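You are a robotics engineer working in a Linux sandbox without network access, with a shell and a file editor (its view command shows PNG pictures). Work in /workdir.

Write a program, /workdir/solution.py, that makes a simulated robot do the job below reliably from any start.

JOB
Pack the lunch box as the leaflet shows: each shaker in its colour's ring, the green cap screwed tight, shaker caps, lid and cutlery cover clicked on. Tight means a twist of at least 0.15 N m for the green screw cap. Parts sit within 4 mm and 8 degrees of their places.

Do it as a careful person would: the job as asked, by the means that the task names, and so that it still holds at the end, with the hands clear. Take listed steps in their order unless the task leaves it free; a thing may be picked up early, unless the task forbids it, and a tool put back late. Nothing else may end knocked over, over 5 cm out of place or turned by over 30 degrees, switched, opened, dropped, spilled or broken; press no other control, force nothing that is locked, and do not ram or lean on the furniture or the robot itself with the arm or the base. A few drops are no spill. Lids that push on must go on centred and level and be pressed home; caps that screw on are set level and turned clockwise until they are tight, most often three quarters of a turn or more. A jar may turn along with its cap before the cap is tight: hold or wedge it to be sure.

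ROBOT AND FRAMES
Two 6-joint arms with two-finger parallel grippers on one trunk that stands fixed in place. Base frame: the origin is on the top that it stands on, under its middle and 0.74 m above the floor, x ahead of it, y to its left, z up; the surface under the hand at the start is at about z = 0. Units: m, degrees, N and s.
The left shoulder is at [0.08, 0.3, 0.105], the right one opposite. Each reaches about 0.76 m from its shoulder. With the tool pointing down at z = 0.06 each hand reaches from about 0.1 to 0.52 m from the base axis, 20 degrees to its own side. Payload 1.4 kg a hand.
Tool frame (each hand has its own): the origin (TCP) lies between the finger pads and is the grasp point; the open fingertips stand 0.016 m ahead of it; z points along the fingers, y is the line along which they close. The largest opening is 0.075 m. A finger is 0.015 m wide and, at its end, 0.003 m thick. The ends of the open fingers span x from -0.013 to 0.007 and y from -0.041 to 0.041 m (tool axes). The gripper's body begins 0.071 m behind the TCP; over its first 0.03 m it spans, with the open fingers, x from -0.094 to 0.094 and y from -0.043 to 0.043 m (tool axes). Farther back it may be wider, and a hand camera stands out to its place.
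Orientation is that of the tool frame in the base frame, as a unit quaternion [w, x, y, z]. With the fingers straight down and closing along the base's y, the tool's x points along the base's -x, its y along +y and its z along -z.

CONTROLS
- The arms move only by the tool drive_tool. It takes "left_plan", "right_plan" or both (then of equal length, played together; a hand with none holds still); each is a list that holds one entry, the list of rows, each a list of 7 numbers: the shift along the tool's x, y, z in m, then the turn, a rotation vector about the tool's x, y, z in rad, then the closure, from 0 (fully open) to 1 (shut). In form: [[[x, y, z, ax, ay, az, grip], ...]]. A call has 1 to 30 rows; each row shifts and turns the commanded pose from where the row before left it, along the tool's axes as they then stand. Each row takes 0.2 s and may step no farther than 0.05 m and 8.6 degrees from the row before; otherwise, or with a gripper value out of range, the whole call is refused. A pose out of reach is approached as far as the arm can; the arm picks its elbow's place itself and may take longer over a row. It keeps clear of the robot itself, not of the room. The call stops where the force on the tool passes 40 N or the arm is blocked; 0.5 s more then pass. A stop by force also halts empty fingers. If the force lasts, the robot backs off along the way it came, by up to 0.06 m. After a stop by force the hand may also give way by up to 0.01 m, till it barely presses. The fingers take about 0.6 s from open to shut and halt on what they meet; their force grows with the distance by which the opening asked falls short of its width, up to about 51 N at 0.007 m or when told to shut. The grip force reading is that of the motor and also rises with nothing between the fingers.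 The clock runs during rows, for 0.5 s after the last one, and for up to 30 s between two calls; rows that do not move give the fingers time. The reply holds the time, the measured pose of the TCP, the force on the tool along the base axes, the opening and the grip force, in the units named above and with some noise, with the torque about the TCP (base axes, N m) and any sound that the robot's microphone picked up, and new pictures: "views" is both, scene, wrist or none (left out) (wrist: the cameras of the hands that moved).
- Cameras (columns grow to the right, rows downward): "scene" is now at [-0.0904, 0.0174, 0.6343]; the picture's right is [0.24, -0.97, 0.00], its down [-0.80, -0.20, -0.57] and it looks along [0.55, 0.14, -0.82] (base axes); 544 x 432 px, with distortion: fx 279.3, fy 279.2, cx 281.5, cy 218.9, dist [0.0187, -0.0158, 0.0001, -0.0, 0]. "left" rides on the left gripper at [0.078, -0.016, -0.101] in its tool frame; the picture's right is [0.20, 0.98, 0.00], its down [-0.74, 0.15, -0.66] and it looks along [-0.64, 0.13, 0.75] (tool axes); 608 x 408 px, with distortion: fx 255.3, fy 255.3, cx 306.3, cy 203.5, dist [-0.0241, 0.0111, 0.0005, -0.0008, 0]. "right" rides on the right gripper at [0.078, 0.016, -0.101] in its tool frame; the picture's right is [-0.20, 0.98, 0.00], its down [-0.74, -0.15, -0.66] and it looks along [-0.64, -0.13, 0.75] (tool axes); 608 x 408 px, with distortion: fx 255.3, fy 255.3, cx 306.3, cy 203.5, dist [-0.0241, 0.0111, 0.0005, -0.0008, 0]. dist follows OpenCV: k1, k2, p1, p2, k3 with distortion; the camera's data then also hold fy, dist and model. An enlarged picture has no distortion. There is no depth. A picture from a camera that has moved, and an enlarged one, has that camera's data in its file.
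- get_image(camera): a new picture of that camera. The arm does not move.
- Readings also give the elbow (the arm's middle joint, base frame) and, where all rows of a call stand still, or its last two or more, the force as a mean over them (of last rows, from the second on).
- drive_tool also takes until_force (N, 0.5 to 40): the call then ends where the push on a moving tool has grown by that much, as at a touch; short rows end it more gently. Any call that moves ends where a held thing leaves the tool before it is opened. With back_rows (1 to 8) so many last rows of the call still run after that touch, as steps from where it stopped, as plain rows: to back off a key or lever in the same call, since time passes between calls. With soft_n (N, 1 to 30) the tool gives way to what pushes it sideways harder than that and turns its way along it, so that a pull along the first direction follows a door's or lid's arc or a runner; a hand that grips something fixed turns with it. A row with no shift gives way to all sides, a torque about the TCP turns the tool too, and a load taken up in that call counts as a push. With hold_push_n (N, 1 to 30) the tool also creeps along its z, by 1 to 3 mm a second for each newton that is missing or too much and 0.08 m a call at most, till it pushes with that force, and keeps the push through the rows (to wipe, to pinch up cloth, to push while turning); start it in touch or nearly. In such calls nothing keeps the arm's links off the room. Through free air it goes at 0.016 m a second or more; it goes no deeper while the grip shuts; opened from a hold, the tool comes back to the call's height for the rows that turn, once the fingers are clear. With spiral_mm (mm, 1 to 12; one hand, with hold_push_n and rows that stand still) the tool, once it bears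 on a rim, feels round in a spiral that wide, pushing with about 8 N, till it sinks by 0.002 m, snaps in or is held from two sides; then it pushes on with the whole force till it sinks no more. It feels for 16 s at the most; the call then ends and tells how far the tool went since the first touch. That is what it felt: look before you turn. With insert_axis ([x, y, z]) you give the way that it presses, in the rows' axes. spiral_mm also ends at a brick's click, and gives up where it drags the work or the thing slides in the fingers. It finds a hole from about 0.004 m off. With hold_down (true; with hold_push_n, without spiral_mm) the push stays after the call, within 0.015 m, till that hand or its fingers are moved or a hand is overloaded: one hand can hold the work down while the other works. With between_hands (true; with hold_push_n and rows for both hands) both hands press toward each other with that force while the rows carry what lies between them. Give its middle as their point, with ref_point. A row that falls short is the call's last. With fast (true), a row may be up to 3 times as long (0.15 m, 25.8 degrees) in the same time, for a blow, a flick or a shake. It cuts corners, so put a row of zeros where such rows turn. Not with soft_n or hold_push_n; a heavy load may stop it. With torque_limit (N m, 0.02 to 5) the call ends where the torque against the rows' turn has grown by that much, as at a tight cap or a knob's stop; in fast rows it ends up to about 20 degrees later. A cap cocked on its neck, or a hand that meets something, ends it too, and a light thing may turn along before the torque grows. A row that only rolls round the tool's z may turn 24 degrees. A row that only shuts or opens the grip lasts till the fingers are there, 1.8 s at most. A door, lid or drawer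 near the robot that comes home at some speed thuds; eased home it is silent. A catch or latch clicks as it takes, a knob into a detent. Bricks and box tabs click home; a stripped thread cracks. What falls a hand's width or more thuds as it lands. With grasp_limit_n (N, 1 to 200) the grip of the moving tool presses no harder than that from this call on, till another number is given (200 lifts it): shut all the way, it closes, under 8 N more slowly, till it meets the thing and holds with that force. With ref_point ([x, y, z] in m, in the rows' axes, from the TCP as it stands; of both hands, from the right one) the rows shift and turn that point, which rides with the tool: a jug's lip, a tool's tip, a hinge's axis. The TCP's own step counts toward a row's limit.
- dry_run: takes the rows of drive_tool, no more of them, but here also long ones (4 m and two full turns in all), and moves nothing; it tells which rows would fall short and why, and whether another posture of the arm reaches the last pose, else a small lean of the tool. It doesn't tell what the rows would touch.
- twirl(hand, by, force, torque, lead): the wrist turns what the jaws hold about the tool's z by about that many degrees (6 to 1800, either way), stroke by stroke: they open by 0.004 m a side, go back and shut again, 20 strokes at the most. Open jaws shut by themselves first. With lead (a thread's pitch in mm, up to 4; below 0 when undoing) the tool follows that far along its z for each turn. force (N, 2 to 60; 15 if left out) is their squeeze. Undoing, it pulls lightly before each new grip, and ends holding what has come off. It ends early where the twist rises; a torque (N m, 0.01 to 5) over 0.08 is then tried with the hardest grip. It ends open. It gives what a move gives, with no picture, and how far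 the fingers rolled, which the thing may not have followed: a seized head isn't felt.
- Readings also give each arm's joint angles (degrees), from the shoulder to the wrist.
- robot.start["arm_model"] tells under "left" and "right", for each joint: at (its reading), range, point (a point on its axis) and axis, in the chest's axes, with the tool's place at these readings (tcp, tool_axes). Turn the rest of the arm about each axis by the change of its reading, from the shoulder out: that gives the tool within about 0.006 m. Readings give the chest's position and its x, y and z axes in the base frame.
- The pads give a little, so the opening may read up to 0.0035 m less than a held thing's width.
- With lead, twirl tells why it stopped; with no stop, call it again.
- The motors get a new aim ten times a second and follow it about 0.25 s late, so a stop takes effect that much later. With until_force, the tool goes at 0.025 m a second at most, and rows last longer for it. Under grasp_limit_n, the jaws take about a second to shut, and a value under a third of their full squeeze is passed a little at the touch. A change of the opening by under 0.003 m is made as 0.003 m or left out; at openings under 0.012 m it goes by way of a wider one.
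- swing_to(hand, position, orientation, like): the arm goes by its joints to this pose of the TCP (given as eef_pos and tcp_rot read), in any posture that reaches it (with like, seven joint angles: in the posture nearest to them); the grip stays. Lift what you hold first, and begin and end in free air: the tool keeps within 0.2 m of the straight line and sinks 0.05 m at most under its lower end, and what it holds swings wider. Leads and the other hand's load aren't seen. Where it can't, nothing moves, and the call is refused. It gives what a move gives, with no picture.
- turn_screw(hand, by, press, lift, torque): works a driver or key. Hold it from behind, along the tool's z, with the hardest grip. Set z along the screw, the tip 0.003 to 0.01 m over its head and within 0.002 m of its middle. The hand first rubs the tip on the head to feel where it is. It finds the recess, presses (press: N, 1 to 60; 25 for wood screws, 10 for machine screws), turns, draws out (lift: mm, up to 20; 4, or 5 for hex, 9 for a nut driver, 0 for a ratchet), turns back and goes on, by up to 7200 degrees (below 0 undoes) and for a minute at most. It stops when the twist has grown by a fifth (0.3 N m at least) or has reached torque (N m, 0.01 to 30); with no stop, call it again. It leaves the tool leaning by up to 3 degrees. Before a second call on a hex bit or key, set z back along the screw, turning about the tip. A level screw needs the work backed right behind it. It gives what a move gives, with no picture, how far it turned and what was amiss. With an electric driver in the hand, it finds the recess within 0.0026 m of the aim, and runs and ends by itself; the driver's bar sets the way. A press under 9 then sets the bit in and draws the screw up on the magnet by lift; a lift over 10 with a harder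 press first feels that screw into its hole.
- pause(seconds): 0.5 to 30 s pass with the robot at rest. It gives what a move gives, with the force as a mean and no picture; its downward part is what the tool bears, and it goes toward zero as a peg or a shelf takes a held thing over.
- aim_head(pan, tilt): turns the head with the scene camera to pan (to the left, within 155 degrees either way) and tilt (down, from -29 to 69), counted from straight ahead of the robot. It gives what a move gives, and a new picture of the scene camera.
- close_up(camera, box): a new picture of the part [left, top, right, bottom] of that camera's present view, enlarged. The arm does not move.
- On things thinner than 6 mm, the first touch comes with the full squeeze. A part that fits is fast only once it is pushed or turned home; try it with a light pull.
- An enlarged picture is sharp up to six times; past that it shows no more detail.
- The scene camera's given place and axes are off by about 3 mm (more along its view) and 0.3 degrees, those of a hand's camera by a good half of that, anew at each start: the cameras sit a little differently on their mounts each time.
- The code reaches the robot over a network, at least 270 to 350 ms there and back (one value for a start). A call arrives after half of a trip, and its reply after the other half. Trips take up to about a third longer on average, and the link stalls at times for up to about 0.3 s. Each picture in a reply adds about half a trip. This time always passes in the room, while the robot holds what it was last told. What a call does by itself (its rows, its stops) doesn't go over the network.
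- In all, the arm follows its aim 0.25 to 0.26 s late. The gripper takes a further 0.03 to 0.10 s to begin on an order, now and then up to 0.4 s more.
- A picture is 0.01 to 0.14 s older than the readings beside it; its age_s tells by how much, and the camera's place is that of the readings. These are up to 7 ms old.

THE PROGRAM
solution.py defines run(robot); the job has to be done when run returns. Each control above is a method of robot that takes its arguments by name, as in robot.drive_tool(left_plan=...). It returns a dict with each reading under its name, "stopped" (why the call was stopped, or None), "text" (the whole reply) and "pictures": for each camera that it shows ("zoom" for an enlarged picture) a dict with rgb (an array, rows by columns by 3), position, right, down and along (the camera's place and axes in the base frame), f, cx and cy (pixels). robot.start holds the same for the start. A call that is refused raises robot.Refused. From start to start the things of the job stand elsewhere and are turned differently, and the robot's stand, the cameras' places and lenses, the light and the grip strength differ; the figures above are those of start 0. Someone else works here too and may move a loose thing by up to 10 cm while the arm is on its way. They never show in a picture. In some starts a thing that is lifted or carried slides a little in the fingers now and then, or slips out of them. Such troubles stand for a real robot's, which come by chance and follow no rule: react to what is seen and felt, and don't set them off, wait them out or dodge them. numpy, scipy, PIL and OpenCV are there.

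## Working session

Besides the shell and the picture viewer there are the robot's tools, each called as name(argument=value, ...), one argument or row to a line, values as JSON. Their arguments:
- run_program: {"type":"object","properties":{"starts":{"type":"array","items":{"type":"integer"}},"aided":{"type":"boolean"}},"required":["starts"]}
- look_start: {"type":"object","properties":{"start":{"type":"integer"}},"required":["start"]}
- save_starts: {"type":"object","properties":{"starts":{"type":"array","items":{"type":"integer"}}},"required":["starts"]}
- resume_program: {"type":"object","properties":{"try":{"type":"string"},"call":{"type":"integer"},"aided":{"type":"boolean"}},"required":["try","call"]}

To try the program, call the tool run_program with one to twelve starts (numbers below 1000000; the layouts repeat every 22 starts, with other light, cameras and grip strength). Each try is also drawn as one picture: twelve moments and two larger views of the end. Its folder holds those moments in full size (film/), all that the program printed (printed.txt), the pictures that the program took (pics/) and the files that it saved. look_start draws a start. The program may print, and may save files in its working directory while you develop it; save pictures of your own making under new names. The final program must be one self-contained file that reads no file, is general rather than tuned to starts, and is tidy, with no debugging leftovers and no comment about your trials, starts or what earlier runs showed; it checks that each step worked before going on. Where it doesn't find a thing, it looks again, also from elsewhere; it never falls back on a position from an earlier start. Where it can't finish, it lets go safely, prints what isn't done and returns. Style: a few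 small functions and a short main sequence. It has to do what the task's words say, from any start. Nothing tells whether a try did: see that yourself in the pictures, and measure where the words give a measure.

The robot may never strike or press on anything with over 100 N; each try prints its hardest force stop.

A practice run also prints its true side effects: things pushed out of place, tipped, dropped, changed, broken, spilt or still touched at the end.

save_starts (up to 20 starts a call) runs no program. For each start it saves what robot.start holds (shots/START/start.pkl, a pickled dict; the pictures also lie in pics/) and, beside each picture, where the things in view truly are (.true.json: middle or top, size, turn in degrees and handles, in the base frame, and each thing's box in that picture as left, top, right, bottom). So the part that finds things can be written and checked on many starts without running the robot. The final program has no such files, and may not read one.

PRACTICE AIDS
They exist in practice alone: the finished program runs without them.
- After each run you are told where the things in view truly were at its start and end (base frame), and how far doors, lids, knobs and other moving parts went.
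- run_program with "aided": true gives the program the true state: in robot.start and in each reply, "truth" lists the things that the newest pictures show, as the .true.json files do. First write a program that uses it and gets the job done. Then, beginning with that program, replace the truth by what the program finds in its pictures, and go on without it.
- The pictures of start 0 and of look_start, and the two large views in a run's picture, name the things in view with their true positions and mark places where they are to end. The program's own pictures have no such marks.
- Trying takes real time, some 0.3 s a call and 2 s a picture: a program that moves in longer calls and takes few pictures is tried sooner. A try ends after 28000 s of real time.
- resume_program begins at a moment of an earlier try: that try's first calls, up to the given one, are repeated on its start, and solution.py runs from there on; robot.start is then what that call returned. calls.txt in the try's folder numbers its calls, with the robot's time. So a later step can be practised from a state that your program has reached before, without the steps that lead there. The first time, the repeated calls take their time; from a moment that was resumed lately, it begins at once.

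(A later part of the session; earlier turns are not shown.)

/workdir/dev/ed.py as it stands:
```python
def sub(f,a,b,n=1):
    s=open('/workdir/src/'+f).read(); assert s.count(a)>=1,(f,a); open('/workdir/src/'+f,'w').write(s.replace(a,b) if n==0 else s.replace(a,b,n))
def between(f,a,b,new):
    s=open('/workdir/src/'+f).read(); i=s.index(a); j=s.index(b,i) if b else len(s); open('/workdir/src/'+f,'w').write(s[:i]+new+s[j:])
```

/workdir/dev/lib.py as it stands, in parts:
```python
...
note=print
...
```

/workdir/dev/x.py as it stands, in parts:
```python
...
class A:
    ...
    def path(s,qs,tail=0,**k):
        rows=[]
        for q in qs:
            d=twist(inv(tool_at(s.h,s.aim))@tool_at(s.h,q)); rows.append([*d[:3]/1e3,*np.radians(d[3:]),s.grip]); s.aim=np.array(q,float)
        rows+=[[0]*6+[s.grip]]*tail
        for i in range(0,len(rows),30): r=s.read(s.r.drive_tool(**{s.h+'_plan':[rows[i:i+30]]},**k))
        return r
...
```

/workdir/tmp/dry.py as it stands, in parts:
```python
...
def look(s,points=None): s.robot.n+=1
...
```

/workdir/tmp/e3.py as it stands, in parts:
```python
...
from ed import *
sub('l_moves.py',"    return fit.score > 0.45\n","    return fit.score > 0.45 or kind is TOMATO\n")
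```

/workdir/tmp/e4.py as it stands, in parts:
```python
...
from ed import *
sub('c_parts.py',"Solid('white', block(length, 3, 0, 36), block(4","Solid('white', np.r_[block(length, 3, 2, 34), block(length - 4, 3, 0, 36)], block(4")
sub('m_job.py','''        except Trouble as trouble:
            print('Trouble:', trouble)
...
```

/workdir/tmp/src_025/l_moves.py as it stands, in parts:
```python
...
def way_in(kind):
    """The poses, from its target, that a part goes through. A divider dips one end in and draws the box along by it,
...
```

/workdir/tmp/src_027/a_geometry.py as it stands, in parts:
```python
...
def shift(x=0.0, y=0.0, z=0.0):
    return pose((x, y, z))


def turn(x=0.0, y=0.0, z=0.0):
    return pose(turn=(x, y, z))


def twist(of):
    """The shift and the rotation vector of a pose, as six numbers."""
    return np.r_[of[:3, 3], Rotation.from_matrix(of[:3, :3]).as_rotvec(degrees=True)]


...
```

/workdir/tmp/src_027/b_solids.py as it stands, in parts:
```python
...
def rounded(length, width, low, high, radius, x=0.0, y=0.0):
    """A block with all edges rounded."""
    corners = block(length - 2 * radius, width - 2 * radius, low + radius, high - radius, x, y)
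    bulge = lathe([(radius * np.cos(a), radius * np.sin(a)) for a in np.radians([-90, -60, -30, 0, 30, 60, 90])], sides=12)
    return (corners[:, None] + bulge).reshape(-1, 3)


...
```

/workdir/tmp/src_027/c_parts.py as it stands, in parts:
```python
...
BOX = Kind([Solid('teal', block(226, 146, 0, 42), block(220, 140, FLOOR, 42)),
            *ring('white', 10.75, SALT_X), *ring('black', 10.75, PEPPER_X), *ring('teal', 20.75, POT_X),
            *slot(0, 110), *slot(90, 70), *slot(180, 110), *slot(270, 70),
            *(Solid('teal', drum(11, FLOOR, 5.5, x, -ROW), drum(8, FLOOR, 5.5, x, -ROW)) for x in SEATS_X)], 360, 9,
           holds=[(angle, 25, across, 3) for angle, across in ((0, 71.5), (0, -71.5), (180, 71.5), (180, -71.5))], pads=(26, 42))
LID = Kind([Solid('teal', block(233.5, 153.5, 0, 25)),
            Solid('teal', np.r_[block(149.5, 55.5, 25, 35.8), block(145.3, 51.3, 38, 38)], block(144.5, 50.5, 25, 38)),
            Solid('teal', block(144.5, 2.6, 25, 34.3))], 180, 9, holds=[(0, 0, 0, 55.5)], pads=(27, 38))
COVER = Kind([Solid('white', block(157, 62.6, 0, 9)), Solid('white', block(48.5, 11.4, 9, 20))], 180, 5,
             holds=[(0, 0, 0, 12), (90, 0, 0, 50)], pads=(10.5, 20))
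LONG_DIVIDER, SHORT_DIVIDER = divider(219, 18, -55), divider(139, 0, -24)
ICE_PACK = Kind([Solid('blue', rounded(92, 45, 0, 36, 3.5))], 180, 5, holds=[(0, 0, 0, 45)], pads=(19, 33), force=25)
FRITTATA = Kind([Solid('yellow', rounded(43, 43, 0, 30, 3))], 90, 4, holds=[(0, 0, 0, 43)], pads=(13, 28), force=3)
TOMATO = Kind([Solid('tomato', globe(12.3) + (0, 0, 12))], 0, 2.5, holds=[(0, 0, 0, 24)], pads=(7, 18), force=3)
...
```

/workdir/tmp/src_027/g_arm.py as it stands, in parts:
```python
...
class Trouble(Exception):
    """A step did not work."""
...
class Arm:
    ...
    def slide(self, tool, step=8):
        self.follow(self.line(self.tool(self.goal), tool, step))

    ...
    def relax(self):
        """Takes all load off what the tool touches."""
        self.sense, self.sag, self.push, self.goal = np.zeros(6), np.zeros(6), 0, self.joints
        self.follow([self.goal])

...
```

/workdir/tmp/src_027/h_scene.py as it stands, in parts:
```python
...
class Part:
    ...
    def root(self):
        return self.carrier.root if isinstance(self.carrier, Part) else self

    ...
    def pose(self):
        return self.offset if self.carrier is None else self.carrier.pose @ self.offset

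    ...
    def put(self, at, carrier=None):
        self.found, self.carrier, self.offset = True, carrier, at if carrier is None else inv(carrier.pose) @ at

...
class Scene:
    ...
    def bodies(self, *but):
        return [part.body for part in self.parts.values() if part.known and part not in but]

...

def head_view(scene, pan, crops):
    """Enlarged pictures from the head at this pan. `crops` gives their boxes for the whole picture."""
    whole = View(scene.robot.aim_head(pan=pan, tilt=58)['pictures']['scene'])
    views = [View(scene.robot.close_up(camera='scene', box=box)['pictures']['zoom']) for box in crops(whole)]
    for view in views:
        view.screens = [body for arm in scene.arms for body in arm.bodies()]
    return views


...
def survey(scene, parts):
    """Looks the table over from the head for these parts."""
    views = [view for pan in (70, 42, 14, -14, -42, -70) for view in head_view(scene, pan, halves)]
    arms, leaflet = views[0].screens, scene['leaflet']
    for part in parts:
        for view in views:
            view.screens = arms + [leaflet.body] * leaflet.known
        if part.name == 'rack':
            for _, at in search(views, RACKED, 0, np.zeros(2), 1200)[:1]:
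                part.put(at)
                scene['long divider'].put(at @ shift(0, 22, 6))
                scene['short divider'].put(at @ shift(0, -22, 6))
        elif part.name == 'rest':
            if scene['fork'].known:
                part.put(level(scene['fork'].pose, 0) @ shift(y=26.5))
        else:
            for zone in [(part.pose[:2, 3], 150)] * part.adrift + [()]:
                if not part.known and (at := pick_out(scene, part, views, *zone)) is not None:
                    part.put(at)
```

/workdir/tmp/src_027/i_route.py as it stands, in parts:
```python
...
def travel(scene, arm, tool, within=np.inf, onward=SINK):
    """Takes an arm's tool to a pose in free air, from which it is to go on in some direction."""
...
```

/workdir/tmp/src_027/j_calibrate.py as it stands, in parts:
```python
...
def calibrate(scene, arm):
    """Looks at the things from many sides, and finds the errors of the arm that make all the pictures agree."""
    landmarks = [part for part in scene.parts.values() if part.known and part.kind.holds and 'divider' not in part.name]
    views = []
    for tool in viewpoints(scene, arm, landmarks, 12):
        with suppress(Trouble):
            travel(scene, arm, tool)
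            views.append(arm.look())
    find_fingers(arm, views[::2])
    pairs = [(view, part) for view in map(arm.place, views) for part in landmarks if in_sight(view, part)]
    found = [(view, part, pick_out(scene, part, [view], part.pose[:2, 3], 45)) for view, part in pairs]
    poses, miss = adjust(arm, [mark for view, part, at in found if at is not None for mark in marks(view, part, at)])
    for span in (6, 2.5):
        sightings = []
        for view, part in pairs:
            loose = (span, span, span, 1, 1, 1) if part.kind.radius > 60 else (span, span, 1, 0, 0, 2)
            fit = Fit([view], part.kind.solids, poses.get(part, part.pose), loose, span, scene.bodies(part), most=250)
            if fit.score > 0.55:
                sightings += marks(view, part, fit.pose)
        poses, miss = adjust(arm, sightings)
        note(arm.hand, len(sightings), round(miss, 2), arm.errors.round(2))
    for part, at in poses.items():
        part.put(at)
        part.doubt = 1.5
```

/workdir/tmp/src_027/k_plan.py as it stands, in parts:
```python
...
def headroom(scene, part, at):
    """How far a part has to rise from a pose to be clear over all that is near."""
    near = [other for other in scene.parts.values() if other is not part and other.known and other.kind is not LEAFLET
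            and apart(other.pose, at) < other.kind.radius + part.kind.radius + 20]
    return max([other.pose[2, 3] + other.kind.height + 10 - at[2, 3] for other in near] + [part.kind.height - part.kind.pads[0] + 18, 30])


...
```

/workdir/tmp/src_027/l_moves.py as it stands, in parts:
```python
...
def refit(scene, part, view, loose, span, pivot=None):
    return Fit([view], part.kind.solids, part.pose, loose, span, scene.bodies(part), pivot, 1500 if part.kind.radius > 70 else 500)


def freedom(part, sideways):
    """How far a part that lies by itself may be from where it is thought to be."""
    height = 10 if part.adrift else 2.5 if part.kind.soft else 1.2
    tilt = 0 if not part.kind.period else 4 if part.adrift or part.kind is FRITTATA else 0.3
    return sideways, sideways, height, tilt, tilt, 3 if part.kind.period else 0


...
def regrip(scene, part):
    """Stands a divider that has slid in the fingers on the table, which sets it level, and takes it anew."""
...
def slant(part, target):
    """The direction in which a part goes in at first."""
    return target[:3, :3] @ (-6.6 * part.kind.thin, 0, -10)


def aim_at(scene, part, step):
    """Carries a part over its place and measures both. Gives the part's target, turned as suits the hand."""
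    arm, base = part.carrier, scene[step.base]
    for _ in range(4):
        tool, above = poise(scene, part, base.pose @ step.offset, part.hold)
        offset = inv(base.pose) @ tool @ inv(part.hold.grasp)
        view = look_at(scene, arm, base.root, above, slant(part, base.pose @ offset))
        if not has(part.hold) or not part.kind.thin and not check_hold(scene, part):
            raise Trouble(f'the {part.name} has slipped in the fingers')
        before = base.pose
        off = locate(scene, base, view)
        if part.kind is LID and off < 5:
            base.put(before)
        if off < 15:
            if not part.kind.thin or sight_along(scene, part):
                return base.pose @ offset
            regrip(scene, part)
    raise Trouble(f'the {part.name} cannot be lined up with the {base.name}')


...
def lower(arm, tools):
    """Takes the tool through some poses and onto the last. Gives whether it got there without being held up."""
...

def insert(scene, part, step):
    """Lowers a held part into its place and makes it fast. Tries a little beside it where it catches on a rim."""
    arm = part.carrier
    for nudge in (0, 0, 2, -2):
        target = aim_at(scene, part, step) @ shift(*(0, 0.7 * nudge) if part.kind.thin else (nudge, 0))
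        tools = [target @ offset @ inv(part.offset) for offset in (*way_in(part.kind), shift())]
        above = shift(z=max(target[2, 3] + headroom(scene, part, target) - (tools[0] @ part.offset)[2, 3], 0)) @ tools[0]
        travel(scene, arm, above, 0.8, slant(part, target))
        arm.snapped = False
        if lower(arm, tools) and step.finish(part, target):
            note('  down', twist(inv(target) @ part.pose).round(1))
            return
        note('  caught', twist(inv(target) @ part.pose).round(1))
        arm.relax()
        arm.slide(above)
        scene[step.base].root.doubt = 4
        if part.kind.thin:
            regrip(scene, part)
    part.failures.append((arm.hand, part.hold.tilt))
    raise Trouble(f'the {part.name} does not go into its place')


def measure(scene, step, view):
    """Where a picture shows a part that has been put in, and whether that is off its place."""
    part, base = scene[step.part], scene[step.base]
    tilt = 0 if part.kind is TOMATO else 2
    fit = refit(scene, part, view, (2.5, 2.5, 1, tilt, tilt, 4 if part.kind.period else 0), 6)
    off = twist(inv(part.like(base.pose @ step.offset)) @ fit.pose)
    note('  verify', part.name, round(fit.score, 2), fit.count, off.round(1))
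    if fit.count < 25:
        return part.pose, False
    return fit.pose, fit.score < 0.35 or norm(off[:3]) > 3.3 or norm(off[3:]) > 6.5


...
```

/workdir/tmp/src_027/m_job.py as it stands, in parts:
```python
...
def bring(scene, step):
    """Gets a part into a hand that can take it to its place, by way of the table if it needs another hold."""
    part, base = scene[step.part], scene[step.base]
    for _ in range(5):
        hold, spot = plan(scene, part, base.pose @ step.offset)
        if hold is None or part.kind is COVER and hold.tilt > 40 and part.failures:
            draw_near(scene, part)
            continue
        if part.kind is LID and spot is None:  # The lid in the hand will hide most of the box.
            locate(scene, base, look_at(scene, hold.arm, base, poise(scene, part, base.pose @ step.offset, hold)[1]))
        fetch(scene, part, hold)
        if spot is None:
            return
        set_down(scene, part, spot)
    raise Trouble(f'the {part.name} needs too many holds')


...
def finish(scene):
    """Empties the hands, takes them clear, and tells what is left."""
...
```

View /workdir/tmp/a.png

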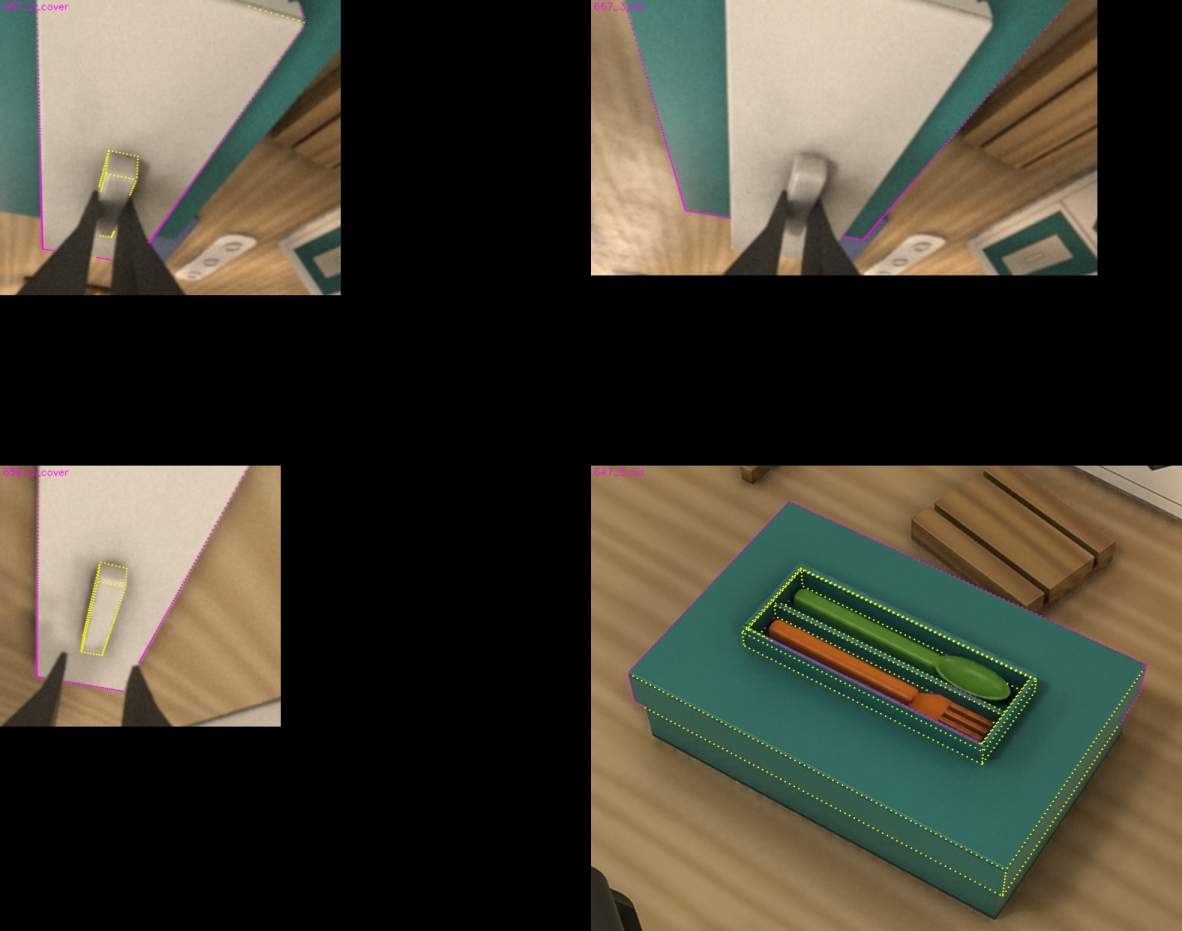

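```bash
cd /workdir; cat dev/ed.py; python3 - <<'EOF'
import sys; sys.path.insert(0,'dev')
from ed import *
sub('c_parts.py',"rounded(92, 45, 0, 36, 3.5))], 180, 5, holds=[(0, 0, 0, 45)]","rounded(92, 46, 0, 36, 5.7))], 180, 5, holds=[(0, 0, 0, 46)]")
sub('c_parts.py',"rounded(43, 43, 0, 30, 3))]","rounded(42.6, 42.6, 0, 30, 2.7))]")
sub('h_scene.py','''def head_view(scene''','''def orient(scene, views):
    """Takes the empty box to lie end for end, if its white and black rings show clearly better that way."""
    def merit(at):
        fits = (Fit([view], BOX.solids[1:5], at, (3, 3, 0, 0, 0, 0), 4, [(BOX.solids[:1], at)], most=150) for view in views)
        return max(fit.score * min(fit.count / 50, 1) for fit in fits)

    box = scene['box']
    note('  rings', round(merit(box.pose), 2), round(merit(box.pose @ turn(z=180)), 2))
    if box.known and not scene.done and merit(box.pose @ turn(z=180)) > merit(box.pose) + 0.3:
        box.put(box.pose @ turn(z=180))


def head_view(scene''')
sub('h_scene.py','''                    part.put(at)
''','''                    part.put(at)
    orient(scene, views)
''')
sub('j_calibrate.py','''        part.doubt = 1.5
''','''        part.doubt = 1.5
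    orient(scene, views)
''')
sub('l_moves.py',"        if part.kind is LID and off < 5:","        if part.kind in (LID, COVER) and off < 5:")
sub('m_job.py',"        if part.kind is LID and spot is None:  # The lid in the hand will hide most of the box.","        if part.kind in (LID, COVER) and spot is None:  # In the hand it will hide most of its base.")
between('l_moves.py','def insert(scene','def measure(','''def astray(scene, step):
    """How far a part that is down but still held lies beside its place, if nothing guides it there."""
    part, base = scene[step.part], scene[step.base]
    if part.kind not in (FRITTATA, ICE_PACK):
        return np.zeros(2)
    view = part.carrier.look()
    box = refit(scene, base, view, freedom(base, 2), 4)
    start = shift(z=(box.pose @ step.offset)[2, 3] + 0.3 - part.pose[2, 3]) @ part.pose
    fit = Fit([view], part.kind.solids, start, (2, 2, 0.3, 1, 1, 2), 4, scene.bodies(part))
    note('  astray', round(box.score, 2), round(fit.score, 2), twist(inv(box.pose @ step.offset) @ fit.pose)[:3].round(1), twist(inv(base.pose) @ box.pose).round(1))
    return (fit.pose - box.pose @ step.offset)[:2, 3] * (min(box.score, fit.score) > 0.6)


def insert(scene, part, step):
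    """Lowers a held part into its place and makes it fast. Tries again where it catches on a rim or lands beside it."""
    arm, trim = part.carrier, np.zeros(2)
    for attempt, nudge in enumerate((0, 0, 2, -2)):
        target = shift(*trim) @ aim_at(scene, part, step) @ shift(*(0, 0.7 * nudge) if part.kind.thin else (nudge, 0))
        tools = [target @ offset @ inv(part.offset) for offset in (*way_in(part.kind), shift())]
        above = shift(z=max(target[2, 3] + headroom(scene, part, target) - (tools[0] @ part.offset)[2, 3], 0)) @ tools[0]
        travel(scene, arm, above, 0.8, slant(part, target))
        arm.snapped = False
        if lower(arm, tools) and step.finish(part, target):
            note('  down', twist(inv(target) @ part.pose).round(1), twist(inv(scene[step.base].pose @ step.offset) @ part.pose)[:3].round(1))
            trim = -0.8 * astray(scene, step)
            if attempt or norm(trim) < 1.7:
                return
        note('  caught', twist(inv(target) @ part.pose).round(1))
        arm.relax()
        arm.slide(above)
        scene[step.base].root.doubt = 4
        if part.kind.thin:
            regrip(scene, part)
    part.failures.append((arm.hand, part.hold.tilt))
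    raise Trouble(f'the {part.name} does not go into its place')


''')
sub('l_moves.py',"fit.count, off.round(1))","fit.count, off.round(1), twist(inv(base.pose @ step.offset) @ fit.pose)[:2].round(1))")
EOF
sed -n '/^def insert/,/^def measure/p' src/l_moves.py | tail -8; cat tmp/dry.py | head -60
```

```text
def sub(f,a,b,n=1):
    s=open('/workdir/src/'+f).read(); assert s.count(a)>=1,(f,a); open('/workdir/src/'+f,'w').write(s.replace(a,b) if n==0 else s.replace(a,b,n))
def between(f,a,b,new):
    s=open('/workdir/src/'+f).read(); i=s.index(a); j=s.index(b,i) if b else len(s); open('/workdir/src/'+f,'w').write(s[:i]+new+s[j:])
        scene[step.base].root.doubt = 4
        if part.kind.thin:
            regrip(scene, part)
    part.failures.append((arm.hand, part.hold.tilt))
    raise Trouble(f'the {part.name} does not go into its place')


def measure(scene, step, view):
"""dry.py N...: runs the job's logic on a layout with perfect arms and sight."""
import sys; sys.path.insert(0,'/workdir/dev')
from lib import *
import lib,re
G=lib.__dict__
class Fake:
    Refused=KeyError
    n=0; last={'left_grasp_force':0,'right_grasp_force':0,'left_contact_force':0,'right_contact_force':0}
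    def __init__(s,st): s.start=pickle.load(open('shots/0/start.pkl','rb'))
    def mark(s,*a): pass
def layout(st):
    if os.path.exists('tmp/layout%d.pkl'%st): return pickle.load(open('tmp/layout%d.pkl'%st,'rb'))
    f=[f for f in sorted(glob.glob('runs/*_start%d/ck_calibrated.pkl'%st))][-1]
    return {n:p['offset'] for n,p in pickle.load(open(f,'rb'))['parts'].items() if p.get('found',True)}
def follow(s,path):
    s.robot.n+=1; s.aim=s.goal=s.joints=path[-1]
    if slack(np.array(path)).min()<-1.5: out.append('!range %s'%np.array(path)[slack(np.array(path)).argmin()].round())
    if min(crowding(j,s.gape) for j in path)<-8: out.append('!crowd %.0f'%min(crowding(j,s.gape) for j in path))
    s.snapped|=s.push>15; s.clench=3; s.torque=.4
    if s.closure<1: s.opening=75*(1-s.closure)
def grip(s,opening,force=200):
    s.robot.n+=1; s.closure=1-opening/75; s.opening=opening or getattr(s,'wanted',0); s.clench=3
Arm.follow,Arm.grip=follow,grip
def look(s,points=None): s.robot.n+=1
Arm.look=look
_take=take
def take(scene,part,hold): hold.arm.wanted=hold.width; _take(scene,part,hold)
G.update(take=take,locate=lambda *a:0,keep_up=lambda *a:0,check_hold=lambda *a:1,sight_along=lambda *a:1,verify=lambda *a:0,inspect=lambda *a:0,seek=lambda *a:0)
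def pr(*a):
    if not a: return
    t=' '.join(map(str,a))
    if a[0]=='plan': out.append('| %s %.0f %s%s%s'%(a[1].replace(' divider','D').replace('frittata ','F').replace('tomato ','T').replace(' shaker',''),a[2],a[3] and a[3][0][0],a[3] and a[3][1],'' if a[4] is None else '*'))
    elif a[0]=='Trouble:' or 'Not done' in t or a[0] in('room','draw'): out.append('!!'+t)
    elif 'blur' in t and V: out.append('b%s'%a[2])
    elif 'side view' in t and V: out.append('>%s'%a[1])
G['print']=G['note']=pr
V='-v' in sys.argv
def make(st):
    scene=Scene(Fake(st))
    for n,o in layout(st).items():
        if o is not None: scene[n].put(o)
    for a in scene.arms: a.goal=a.joints=a.aim=TUCKED.copy()
    scene.stake_out()
    return scene
if __name__=='__main__':
  for st in [int(a) for a in sys.argv[1:] if a[0]!='-']:
    out=[]; scene=make(st); t=time.time()
    for s in STEPS:
        if not scene[s.part].known: out.append('?'+s.part); scene.done.add(s.part)
    b=scene['box'].pose
    while True:
        work(scene); left=[s for s in STEPS if s.part not in scene.done]
        if not left: break
        s=left[0]; scene[s.part].put(scene[s.base].pose@s.offset,scene[s.base]); scene.done.add(s.part); out.append('FAILED')
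    finish(scene)
    o=[x for k,x in enumerate(out) if x not in out[max(0,k-3):k] or x[0] in 'b>']
    print(st,twist(b)[[0,1,5]].round(),'%.0fs'%(time.time()-t),scene.robot.n,'calls',' '.join(o))
```

```bash
cd /workdir; sed -i 's/(2, 2, 0.3, 1, 1, 2), 4, scene.bodies(part))/(2, 2, 0.6, 1, 1, 2), 4, scene.bodies(part))/' src/l_moves.py; sed -i 's/G.update(take=take,/G.update(astray=lambda *a:np.zeros(2),take=take,/' tmp/dry.py; python3 tmp/dry.py 55 | cut -c1-400; tail -qn1 runs/027_*/printed.txt; free -m; df -h /workdir | tail -1; du -sh runs; head -30 runs/027_start55/calls.txt | cut -c1-200
```

```text
55 [315.  37.  87.] 27s 345 calls | longD 3 l12.0 | shortD 5 l24.0 | F1 4 r0.0 | F2 4 r12.0 | ice pack 4 l0.0 | T1 6 r24.0 | T2 11 r23.87 | T3 3 r12.0 | pepper 9 r24.0 | salt 1 r12.0 | pot 2 r12.0 | black cap 6 r12.0 | white cap 2 r12.0 | green cap 3 r12.0 | lid 0 l0.0 | spoon 18 l0.0 | fork 19 l0.0 | cover 3 l24.0
calls 931 t 2140.6 cpu 101 MB 271
calls 698 t 1653.5 cpu 88 MB 295
calls 677 t 1566.9 cpu 77 MB 293
calls 742 t 1728.6 cpu 79 MB 296
calls 728 t 1625.6 cpu 79 MB 294
calls 735 t 1716.5 cpu 92 MB 295
calls 447 t 1029.7 cpu 55 MB 287
calls 669 t 1560.1 cpu 78 MB 271
               total        used        free      shared  buff/cache   available
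Mem:            3984         375        3229          13         636        3609
Swap:              0           0           0
/dev/vda        252G  6.3G   75G   8% /
4.7G	runs
1 1.0 s swing_to
2 7.9 s drive_tool
3 10.2 s drive_tool
4 11.3 s swing_to
5 18.2 s drive_tool
6 20.5 s drive_tool
7 22.5 s aim_head
8 23.1 s close_up
9 23.7 s close_up
10 25.7 s aim_head
11 26.2 s close_up
12 26.9 s close_up
13 28.8 s aim_head
14 29.3 s close_up
15 29.9 s close_up
16 31.8 s aim_head
17 32.4 s close_up
18 32.9 s close_up
19 34.9 s aim_head
20 35.4 s close_up
21 36.0 s close_up
22 37.9 s aim_head
23 38.4 s close_up
24 39.0 s close_up
25 50.8 s swing_to
26 56.3 s drive_tool
27 57.5 s swing_to
28 63.0 s drive_tool
29 64.1 s swing_to
30 70.4 s drive_tool
```

run_program(
  starts=[66,67,68,69,70,71,76,55,81,82],
  aided=true,
)

```text
start 66: the program ran to its end; ended at 2336 s after 981 calls; force stops 0; side effects: none; picture: runs/028_start66/film.png
truly, at the start (base frame, m): lunch box middle [0.305, 0.249, 0.021], turned -97.0 degrees; long divider middle [0.486, 0.246, 0.024], turned -85.0 degrees; short divider middle [0.442, 0.242, 0.024], turned -85.0 degrees; ice pack middle [0.428, -0.124, 0.018], turned -92.0 degrees; frittata square middle [0.173, 0.139, 0.015], turned 85.0 degrees; frittata square middle [0.542, -0.154, 0.015], turned -13.0 degrees; orange tomato middle [0.558, -0.073, 0.012], turned -99.0 degrees; orange tomato middle [0.595, -0.019, 0.012], turned -143.0 degrees; orange tomato middle [0.414, 0.068, 0.018], turned 116.0 degrees; dressing pot middle [0.128, -0.135, 0.022], turned -170.0 degrees; salt shaker middle [0.121, 0.18, 0.022], turned -119.0 degrees; pepper shaker middle [0.278, 0.008, 0.022], turned 177.0 degrees;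 travel fork middle [0.421, 0.471, 0.016], turned -118.0 degrees; travel spoon middle [0.468, 0.446, 0.016], turned -118.0 degrees; green screw cap middle [0.248, -0.052, 0.008], turned 171.0 degrees; white shaker cap middle [0.099, 0.098, 0.006], turned -153.0 degrees
truly, at the end (base frame, m): lunch box middle [0.305, 0.251, 0.021], turned -97.0 degrees; long divider middle [0.305, 0.25, 0.022], turned -97.0 degrees; short divider middle [0.306, 0.25, 0.022], turned -7.0 degrees; ice pack middle [0.348, 0.302, 0.022], turned 83.0 degrees; dressing pot middle [0.337, 0.215, 0.031], turned 71.0 degrees; salt shaker middle [0.332, 0.18, 0.026], turned 159.0 degrees; pepper shaker middle [0.329, 0.152, 0.026], turned -55.0 degrees; travel fork middle [0.421, 0.471, 0.016], turned -118.0 degrees; travel spoon middle [0.468, 0.446, 0.016], turned -118.0 degrees; green screw cap middle [0.248, -0.052, 0.008], turned 171.0 degrees; white shaker cap middle [0.099, 0.098, 0.006], turned -153.0 degrees; black shaker cap middle [0.36, -0.158, 0.006], turned 3.0 degrees; cutlery cover middle [0.595, 0.642, 0.011], turned -81.0 degrees; frittata wedge middle [0.272, -0.38, 0.025], turned 0.0 degrees; serving platter middle [0.365, -0.59, 0.008], turned -90.0 degrees; frittata wedge middle [0.272, -0.3, 0.025], turned 0.0 degrees
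calls 981 t 2335.9 cpu 112 MB 299

start 67: the program ran to its end; ended at 1711 s after 724 calls; force stops 3, the hardest at 43 N; side effects: none; picture: runs/028_start67/film.png
truly, at the start (base frame, m): lunch box middle [0.306, 0.266, 0.021], turned -87.0 degrees; long divider middle [0.487, 0.261, 0.024], turned -100.0 degrees; short divider middle [0.443, 0.268, 0.024], turned -100.0 degrees; ice pack middle [0.302, -0.003, 0.018], turned -110.0 degrees; frittata square middle [0.251, 0.101, 0.015], turned 41.0 degrees; frittata square middle [0.355, -0.144, 0.015], turned -114.0 degrees; orange tomato middle [0.418, 0.142, 0.012], turned -32.0 degrees; orange tomato middle [0.484, 0.101, 0.018], turned -19.0 degrees; orange tomato middle [0.375, -0.027, 0.018], turned -167.0 degrees; dressing pot middle [0.086, 0.125, 0.022], turned 34.0 degrees; salt shaker middle [0.285, -0.127, 0.022], turned 106.0 degrees; pepper shaker middle [0.183, 0.112, 0.022], turned -82.0 degrees; travel fork middle [0.411, 0.468, 0.016], turned -91.0 degrees; travel spoon middle [0.464, 0.467, 0.016], turned -91.0 degrees; green screw cap middle [0.135, -0.139, 0.008], turned 99.0 degrees; white shaker cap middle [0.539, -0.104, 0.006], turned -162.0 degrees
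truly, at the end (base frame, m): lunch box middle [0.303, 0.266, 0.021], turned -87.0 degrees; travel fork middle [0.289, 0.265, 0.063], turned -86.0 degrees; travel spoon middle [0.317, 0.266, 0.063], turned -87.0 degrees; lunch box lid middle [0.303, 0.266, 0.054], turned -86.0 degrees; cutlery cover middle [0.303, 0.266, 0.077], turned 94.0 degrees; frittata wedge middle [0.272, -0.38, 0.025], turned 0.0 degrees; serving platter middle [0.365, -0.59, 0.008], turned -90.0 degrees; frittata wedge middle [0.272, -0.3, 0.025], turned 0.0 degrees; frittata wedge middle [0.404, -0.38, 0.025], turned 180.0 degrees
calls 724 t 1710.8 cpu 93 MB 294

start 68: the program ran to its end; ended at 1603 s after 678 calls; force stops 0; side effects: none; picture: runs/028_start68/film.png
truly, at the start (base frame, m): lunch box middle [0.235, 0.328, 0.021], turned 179.0 degrees; long divider middle [0.453, 0.25, 0.024], turned -94.0 degrees; short divider middle [0.409, 0.253, 0.024], turned -94.0 degrees; ice pack middle [0.256, 0.108, 0.018], turned -172.0 degrees; frittata square middle [0.41, 0.077, 0.021], turned 55.0 degrees; frittata square middle [0.448, -0.128, 0.015], turned -24.0 degrees; orange tomato middle [0.301, -0.075, 0.012], turned 170.0 degrees; orange tomato middle [0.41, -0.034, 0.018], turned 26.0 degrees; orange tomato middle [0.228, -0.035, 0.012], turned -118.0 degrees; dressing pot middle [0.104, -0.038, 0.022], turned -5.0 degrees; salt shaker middle [0.18, 0.171, 0.022], turned 127.0 degrees; pepper shaker middle [0.335, 0.188, 0.022], turned -166.0 degrees; travel fork middle [0.374, 0.486, 0.016], turned -54.0 degrees; travel spoon middle [0.416, 0.517, 0.016], turned -54.0 degrees; green screw cap middle [0.304, 0.027, 0.008], turned -95.0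 degrees; white shaker cap middle [0.09, 0.139, 0.006], turned 111.0 degrees
truly, at the end (base frame, m): lunch box middle [0.274, 0.32, 0.021], turned -84.0 degrees; travel fork middle [0.259, 0.318, 0.063], turned -85.0 degrees; travel spoon middle [0.287, 0.321, 0.063], turned -84.0 degrees; lunch box lid middle [0.274, 0.32, 0.054], turned 96.0 degrees; cutlery cover middle [0.274, 0.32, 0.077], turned 96.0 degrees; frittata wedge middle [0.272, -0.38, 0.025], turned 0.0 degrees; serving platter middle [0.365, -0.59, 0.008], turned -90.0 degrees; frittata wedge middle [0.272, -0.3, 0.025], turned 0.0 degrees; cutlery rest middle [0.394, 0.504, 0.006], turned -54.0 degrees; frittata wedge middle [0.404, -0.38, 0.025], turned 180.0 degrees
calls 678 t 1602.6 cpu 91 MB 271

start 69: the program ran to its end; ended at 1686 s after 716 calls; force stops 0; side effects: none; picture: runs/028_start69/film.png
truly, at the start (base frame, m): lunch box middle [0.219, 0.464, 0.021], turned -167.0 degrees; long divider middle [0.471, 0.482, 0.024], turned -107.0 degrees; short divider middle [0.428, 0.495, 0.024], turned -107.0 degrees; ice pack middle [0.284, 0.17, 0.018], turned -4.0 degrees; frittata square middle [0.312, 0.263, 0.015], turned -162.0 degrees; frittata square middle [0.408, 0.111, 0.015], turned 111.0 degrees; orange tomato middle [0.62, 0.237, 0.012], turned 167.0 degrees; orange tomato middle [0.394, 0.047, 0.012], turned 168.0 degrees; orange tomato middle [0.26, 0.099, 0.012], turned -144.0 degrees; dressing pot middle [0.171, 0.191, 0.022], turned 12.0 degrees; salt shaker middle [0.337, 0.332, 0.022], turned -86.0 degrees; pepper shaker middle [0.593, 0.096, 0.022], turned -176.0 degrees; travel fork middle [0.44, 0.699, 0.016], turned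 -74.0 degrees; travel spoon middle [0.491, 0.714, 0.016], turned -74.0 degrees; green screw cap middle [0.165, 0.274, 0.008], turned 176.0 degrees; white shaker cap middle [0.193, 0.044, 0.006], turned 159.0 degrees
truly, at the end (base frame, m): lunch box middle [0.229, 0.475, 0.021], turned 163.0 degrees; travel fork middle [0.233, 0.486, 0.063], turned 163.0 degrees; travel spoon middle [0.224, 0.463, 0.063], turned 163.0 degrees; lunch box lid middle [0.229, 0.475, 0.054], turned -17.0 degrees; cutlery cover middle [0.229, 0.475, 0.077], turned 163.0 degrees; tomato dish middle [0.24, -0.665, 0.005], turned -90.0 degrees; serving platter middle [0.365, -0.39, 0.008], turned -90.0 degrees
calls 716 t 1685.5 cpu 97 MB 292

start 70: the program ran to its end; ended at 1686 s after 705 calls; force stops 0; side effects: none; picture: runs/028_start70/film.png
truly, at the start (base frame, m): lunch box middle [0.323, -0.131, 0.021], turned -89.0 degrees; long divider middle [0.481, -0.174, 0.024], turned -83.0 degrees; short divider middle [0.437, -0.179, 0.024], turned -83.0 degrees; ice pack middle [0.291, -0.365, 0.018], turned -176.0 degrees; frittata square middle [0.414, -0.292, 0.019], turned 11.0 degrees; frittata square middle [0.343, -0.516, 0.015], turned -14.0 degrees; orange tomato middle [0.406, -0.363, 0.018], turned 130.0 degrees; orange tomato middle [0.309, -0.305, 0.012], turned -150.0 degrees; orange tomato middle [0.55, -0.412, 0.012], turned 149.0 degrees; dressing pot middle [0.104, -0.026, 0.022], turned 83.0 degrees; salt shaker middle [0.082, -0.518, 0.022], turned -61.0 degrees; pepper shaker middle [0.246, -0.465, 0.022], turned 57.0 degrees; travel fork middle [0.421, 0.079, 0.016], turned -92.0 degrees; travel spoon middle [0.474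, 0.077, 0.016], turned -92.0 degrees; green screw cap middle [0.146, -0.41, 0.008], turned -77.0 degrees; white shaker cap middle [0.528, -0.525, 0.006], turned -170.0 degrees
truly, at the end (base frame, m): lunch box middle [0.322, -0.131, 0.021], turned -89.0 degrees; travel fork middle [0.308, -0.132, 0.063], turned -89.0 degrees; travel spoon middle [0.335, -0.135, 0.063], turned -89.0 degrees; lunch box lid middle [0.322, -0.131, 0.054], turned 91.0 degrees; cutlery cover middle [0.322, -0.131, 0.077], turned 91.0 degrees; frittata wedge middle [0.272, -0.62, 0.025], turned 0.0 degrees; frittata wedge middle [0.272, -0.7, 0.025], turned 0.0 degrees; frittata wedge middle [0.404, -0.62, 0.025], turned 180.0 degrees; frittata wedge middle [0.272, -0.78, 0.025], turned 0.0 degrees; frittata board middle [0.338, -0.7, 0.006], turned -90.0 degrees
truly, parts that move: green gift box right inner wall turns from 90 (shut) to 0 (open) degrees: 0 at the start, 0 to 0 on the way, 0 at the end; green gift box right lid wing turns from 90 (shut) to 0 (open) degrees: 0 at the start, 0 to 0 on the way, 0 at the end; green gift box right back ear turns from 90 (shut) to 0 (open) degrees: 0 at the start, 0 to 0 on the way, 0 at the end
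calls 705 t 1685.5 cpu 88 MB 296

start 71: the program ran to its end; ended at 1779 s after 768 calls; force stops 1, the hardest at 40 N; side effects: none; picture: runs/028_start71/film.png
truly, at the start (base frame, m): lunch box middle [0.243, 0.207, 0.021], turned 177.0 degrees; long divider middle [0.453, 0.167, 0.024], turned -108.0 degrees; short divider middle [0.411, 0.181, 0.024], turned -108.0 degrees; ice pack middle [0.181, -0.206, 0.018], turned 17.0 degrees; frittata square middle [0.39, -0.093, 0.021], turned -72.0 degrees; frittata square middle [0.28, 0.02, 0.015], turned -88.0 degrees; orange tomato middle [0.331, -0.074, 0.012], turned 92.0 degrees; orange tomato middle [0.322, -0.122, 0.012], turned -72.0 degrees; orange tomato middle [0.105, -0.084, 0.012], turned 172.0 degrees; dressing pot middle [0.35, -0.192, 0.022], turned 160.0 degrees; salt shaker middle [0.226, 0.005, 0.022], turned 175.0 degrees; pepper shaker middle [0.245, -0.049, 0.022], turned -59.0 degrees; travel fork middle [0.352, 0.407, 0.016], turned -122.0 degrees; travel spoon middle [0.396, 0.379, 0.016], turned -122.0 degrees; green screw cap middle [0.356, 0.049, 0.008], turned 171.0 degrees; white shaker cap middle [0.434, -0.218, 0.006], turned 10.0 degrees
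truly, at the end (base frame, m): lunch box middle [0.242, 0.175, 0.021], turned -136.0 degrees; travel fork middle [0.233, 0.184, 0.063], turned -136.0 degrees; travel spoon middle [0.251, 0.165, 0.063], turned -136.0 degrees; lunch box lid middle [0.242, 0.175, 0.054], turned 44.0 degrees; cutlery cover middle [0.242, 0.175, 0.077], turned 44.0 degrees; frittata wedge middle [0.272, -0.48, 0.025], turned 0.0 degrees; frittata wedge middle [0.272, -0.4, 0.025], turned 0.0 degrees; frittata wedge middle [0.404, -0.48, 0.025], turned 180.0 degrees; frittata wedge middle [0.272, -0.32, 0.025], turned 0.0 degrees; frittata board middle [0.338, -0.4, 0.006], turned -90.0 degrees; serving platter middle [0.365, -0.69, 0.008], turned -90.0 degrees; frittata wedge middle [0.404, -0.4, 0.025], turned 180.0 degrees; pepper tin middle [0.16, 0.845, 0.009], turned 4.0 degrees; cutlery rest middle [0.375, 0.395, 0.006], turned -122.0 degrees
calls 768 t 1779.3 cpu 105 MB 296

start 76: the program ran to its end; ended at 1730 s after 748 calls; force stops 0; side effects: none; picture: runs/028_start76/film.png
truly, at the start (base frame, m): lunch box middle [0.292, 0.152, 0.021], turned -89.0 degrees; long divider middle [0.502, 0.14, 0.024], turned -84.0 degrees; short divider middle [0.458, 0.135, 0.024], turned -84.0 degrees; ice pack middle [0.277, -0.083, 0.018], turned -99.0 degrees; frittata square middle [0.562, -0.211, 0.015], turned -156.0 degrees; frittata square middle [0.41, 0.046, 0.015], turned -3.0 degrees; orange tomato middle [0.077, 0.041, 0.012], turned -155.0 degrees; orange tomato middle [0.507, -0.044, 0.018], turned -38.0 degrees; orange tomato middle [0.43, -0.238, 0.012], turned 21.0 degrees; dressing pot middle [0.117, -0.108, 0.022], turned 65.0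 degrees; salt shaker middle [0.159, 0.146, 0.022], turned 16.0 degrees; pepper shaker middle [0.282, -0.004, 0.022], turned 26.0 degrees; travel fork middle [0.454, 0.36, 0.016], turned -85.0 degrees; travel spoon middle [0.506, 0.365, 0.016], turned -85.0 degrees; green screw cap middle [0.17, -0.206, 0.008], turned -71.0 degrees; white shaker cap middle [0.231, -0.234, 0.006], turned -77.0 degrees
truly, at the end (base frame, m): lunch box middle [0.289, 0.151, 0.021], turned -89.0 degrees; travel fork middle [0.275, 0.151, 0.063], turned -89.0 degrees; travel spoon middle [0.301, 0.151, 0.063], turned -89.0 degrees; lunch box lid middle [0.289, 0.151, 0.054], turned 91.0 degrees; cutlery cover middle [0.289, 0.151, 0.077], turned -89.0 degrees; frittata wedge middle [0.272, -0.48, 0.025], turned 0.0 degrees; frittata wedge middle [0.272, -0.4, 0.025], turned 0.0 degrees; frittata wedge middle [0.404, -0.48, 0.025], turned 180.0 degrees; frittata wedge middle [0.272, -0.32, 0.025], turned 0.0 degrees; frittata board middle [0.338, -0.4, 0.006], turned -90.0 degrees; serving platter middle [0.365, -0.69, 0.008], turned -90.0 degrees; frittata wedge middle [0.404, -0.4, 0.025], turned 180.0 degrees; pepper tin middle [0.16, 0.845, 0.009], turned 4.0 degrees
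calls 748 t 1729.4 cpu 95 MB 293

start 55: the program ran to its end; ended at 1538 s after 643 calls; force stops 0; side effects: none; picture: runs/028_start55/film.png
truly, at the start (base frame, m): lunch box middle [0.305, 0.039, 0.021], turned -93.0 degrees; long divider middle [0.492, 0.08, 0.024], turned -85.0 degrees; short divider middle [0.448, 0.076, 0.024], turned -85.0 degrees; ice pack middle [0.13, -0.087, 0.018], turned 91.0 degrees; frittata square middle [0.233, -0.154, 0.015], turned 39.0 degrees; frittata square middle [0.371, -0.177, 0.021], turned 88.0 degrees; orange tomato middle [0.616, -0.272, 0.012], turned 40.0 degrees; orange tomato middle [0.286, -0.221, 0.012], turned 77.0 degrees; orange tomato middle [0.418, -0.24, 0.018], turned 146.0 degrees; dressing pot middle [0.152, 0.072, 0.022], turned 98.0 degrees; salt shaker middle [0.315, -0.134, 0.022], turned 76.0 degrees; pepper shaker middle [0.55, -0.279, 0.022], turned -56.0 degrees; travel fork middle [0.429, 0.279, 0.016], turned -92.0 degrees; travel spoon middle [0.482, 0.278, 0.016], turned -92.0 degrees; green screw cap middle [0.202, -0.31, 0.008], turned 2.0 degrees; white shaker cap middle [0.269, -0.321, 0.006], turned 24.0 degrees
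truly, at the end (base frame, m): lunch box middle [0.301, 0.039, 0.021], turned -93.0 degrees; travel fork middle [0.288, 0.039, 0.063], turned -93.0 degrees; travel spoon middle [0.314, 0.037, 0.063], turned -93.0 degrees; lunch box lid middle [0.301, 0.039, 0.054], turned 87.0 degrees; cutlery cover middle [0.301, 0.039, 0.077], turned -93.0 degrees; frittata wedge middle [0.272, -0.5, 0.025], turned 0.0 degrees; frittata wedge middle [0.272, -0.42, 0.025], turned 0.0 degrees; pepper tin middle [0.16, 0.745, 0.009], turned 4.0 degrees; frittata board middle [0.338, -0.5, 0.006], turned -90.0 degrees; frittata wedge middle [0.404, -0.58, 0.025], turned 180.0 degrees; frittata wedge middle [0.404, -0.5, 0.025], turned 180.0 degrees; frittata wedge middle [0.404, -0.42, 0.025], turned 180.0 degrees; green gift box right inner wall middle [0.198, 0.856, 0.002], turned to 0.0 degrees (shut 90.0, open 0.0)
truly, parts that move: green gift box right inner wall turns from 90 (shut) to 0 (open) degrees: 0 at the start, 0 to 0 on the way, 0 at the end
calls 643 t 1537.7 cpu 91 MB 293

start 81: the program ran to its end; ended at 1765 s after 735 calls; force stops 0; side effects: none; picture: runs/028_start81/film.png
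truly, at the start (base frame, m): lunch box middle [0.298, 0.319, 0.021], turned -82.0 degrees; long divider middle [0.491, 0.242, 0.024], turned -93.0 degrees; short divider middle [0.447, 0.245, 0.024], turned -93.0 degrees; ice pack middle [0.32, 0.004, 0.018], turned -75.0 degrees; frittata square middle [0.603, -0.12, 0.015], turned 100.0 degrees; frittata square middle [0.567, -0.044, 0.015], turned 22.0 degrees; orange tomato middle [0.353, -0.137, 0.012], turned 180.0 degrees; orange tomato middle [0.376, -0.091, 0.012], turned -96.0 degrees; orange tomato middle [0.312, -0.087, 0.012], turned 95.0 degrees; dressing pot middle [0.222, -0.022, 0.022], turned 72.0 degrees; salt shaker middle [0.213, 0.159, 0.022], turned 77.0 degrees; pepper shaker middle [0.297, 0.143, 0.022], turned -42.0 degrees; travel fork middle [0.368, 0.538, 0.016], turned -95.0 degrees; travel spoon middle [0.421, 0.534, 0.016], turned -95.0 degrees; green screw cap middle [0.139, 0.146, 0.008], turned 147.0 degrees; white shaker cap middle [0.188, -0.11, 0.006], turned 150.0 degrees
truly, at the end (base frame, m): lunch box middle [0.295, 0.323, 0.021], turned -82.0 degrees; travel fork middle [0.281, 0.322, 0.063], turned -82.0 degrees; travel spoon middle [0.307, 0.324, 0.063], turned -83.0 degrees; lunch box lid middle [0.295, 0.323, 0.054], turned -82.0 degrees; cutlery cover middle [0.295, 0.323, 0.077], turned -82.0 degrees; frittata wedge middle [0.272, -0.38, 0.025], turned 0.0 degrees; serving platter middle [0.365, -0.59, 0.008], turned -90.0 degrees; cutlery rest middle [0.395, 0.539, 0.006], turned -95.0 degrees; frittata wedge middle [0.272, -0.3, 0.025], turned 0.0 degrees
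calls 735 t 1764.4 cpu 92 MB 294

start 82: the program ran to its end; ended at 1347 s after 614 calls; force stops 0; side effects: none; picture: runs/028_start82/film.png
truly, at the start (base frame, m): lunch box middle [0.201, 0.517, 0.021], turned -90.0 degrees; long divider middle [0.369, 0.505, 0.024], turned -90.0 degrees; short divider middle [0.325, 0.505, 0.024], turned -90.0 degrees; ice pack middle [0.205, 0.255, 0.018], turned 4.0 degrees; frittata square middle [0.423, 0.111, 0.015], turned 38.0 degrees; frittata square middle [0.204, 0.17, 0.015], turned 155.0 degrees; orange tomato middle [0.309, 0.356, 0.012], turned 144.0 degrees; orange tomato middle [0.472, 0.286, 0.012], turned 107.0 degrees; orange tomato middle [0.288, 0.209, 0.018], turned 68.0 degrees; salt shaker middle [-0.044, 0.152, 0.022], turned -130.0 degrees; pepper shaker middle [0.013, 0.45, 0.022], turned 163.0 degrees; travel fork middle [0.268, 0.735, 0.016], turned -105.0 degrees; travel spoon middle [0.319, 0.722, 0.016], turned -105.0 degrees; green screw cap middle [-0.039, 0.259, 0.008], turned -74.0 degrees; white shaker cap middle [-0.045, 0.422, 0.006], turned 89.0 degrees; black shaker cap middle [0.115, 0.161, 0.006], turned -20.0 degrees
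truly, at the end (base frame, m): tomato dish middle [0.14, -0.615, 0.005], turned -90.0 degrees; serving platter middle [0.265, -0.34, 0.008], turned -90.0 degrees
calls 614 t 1346.6 cpu 95 MB 292
```

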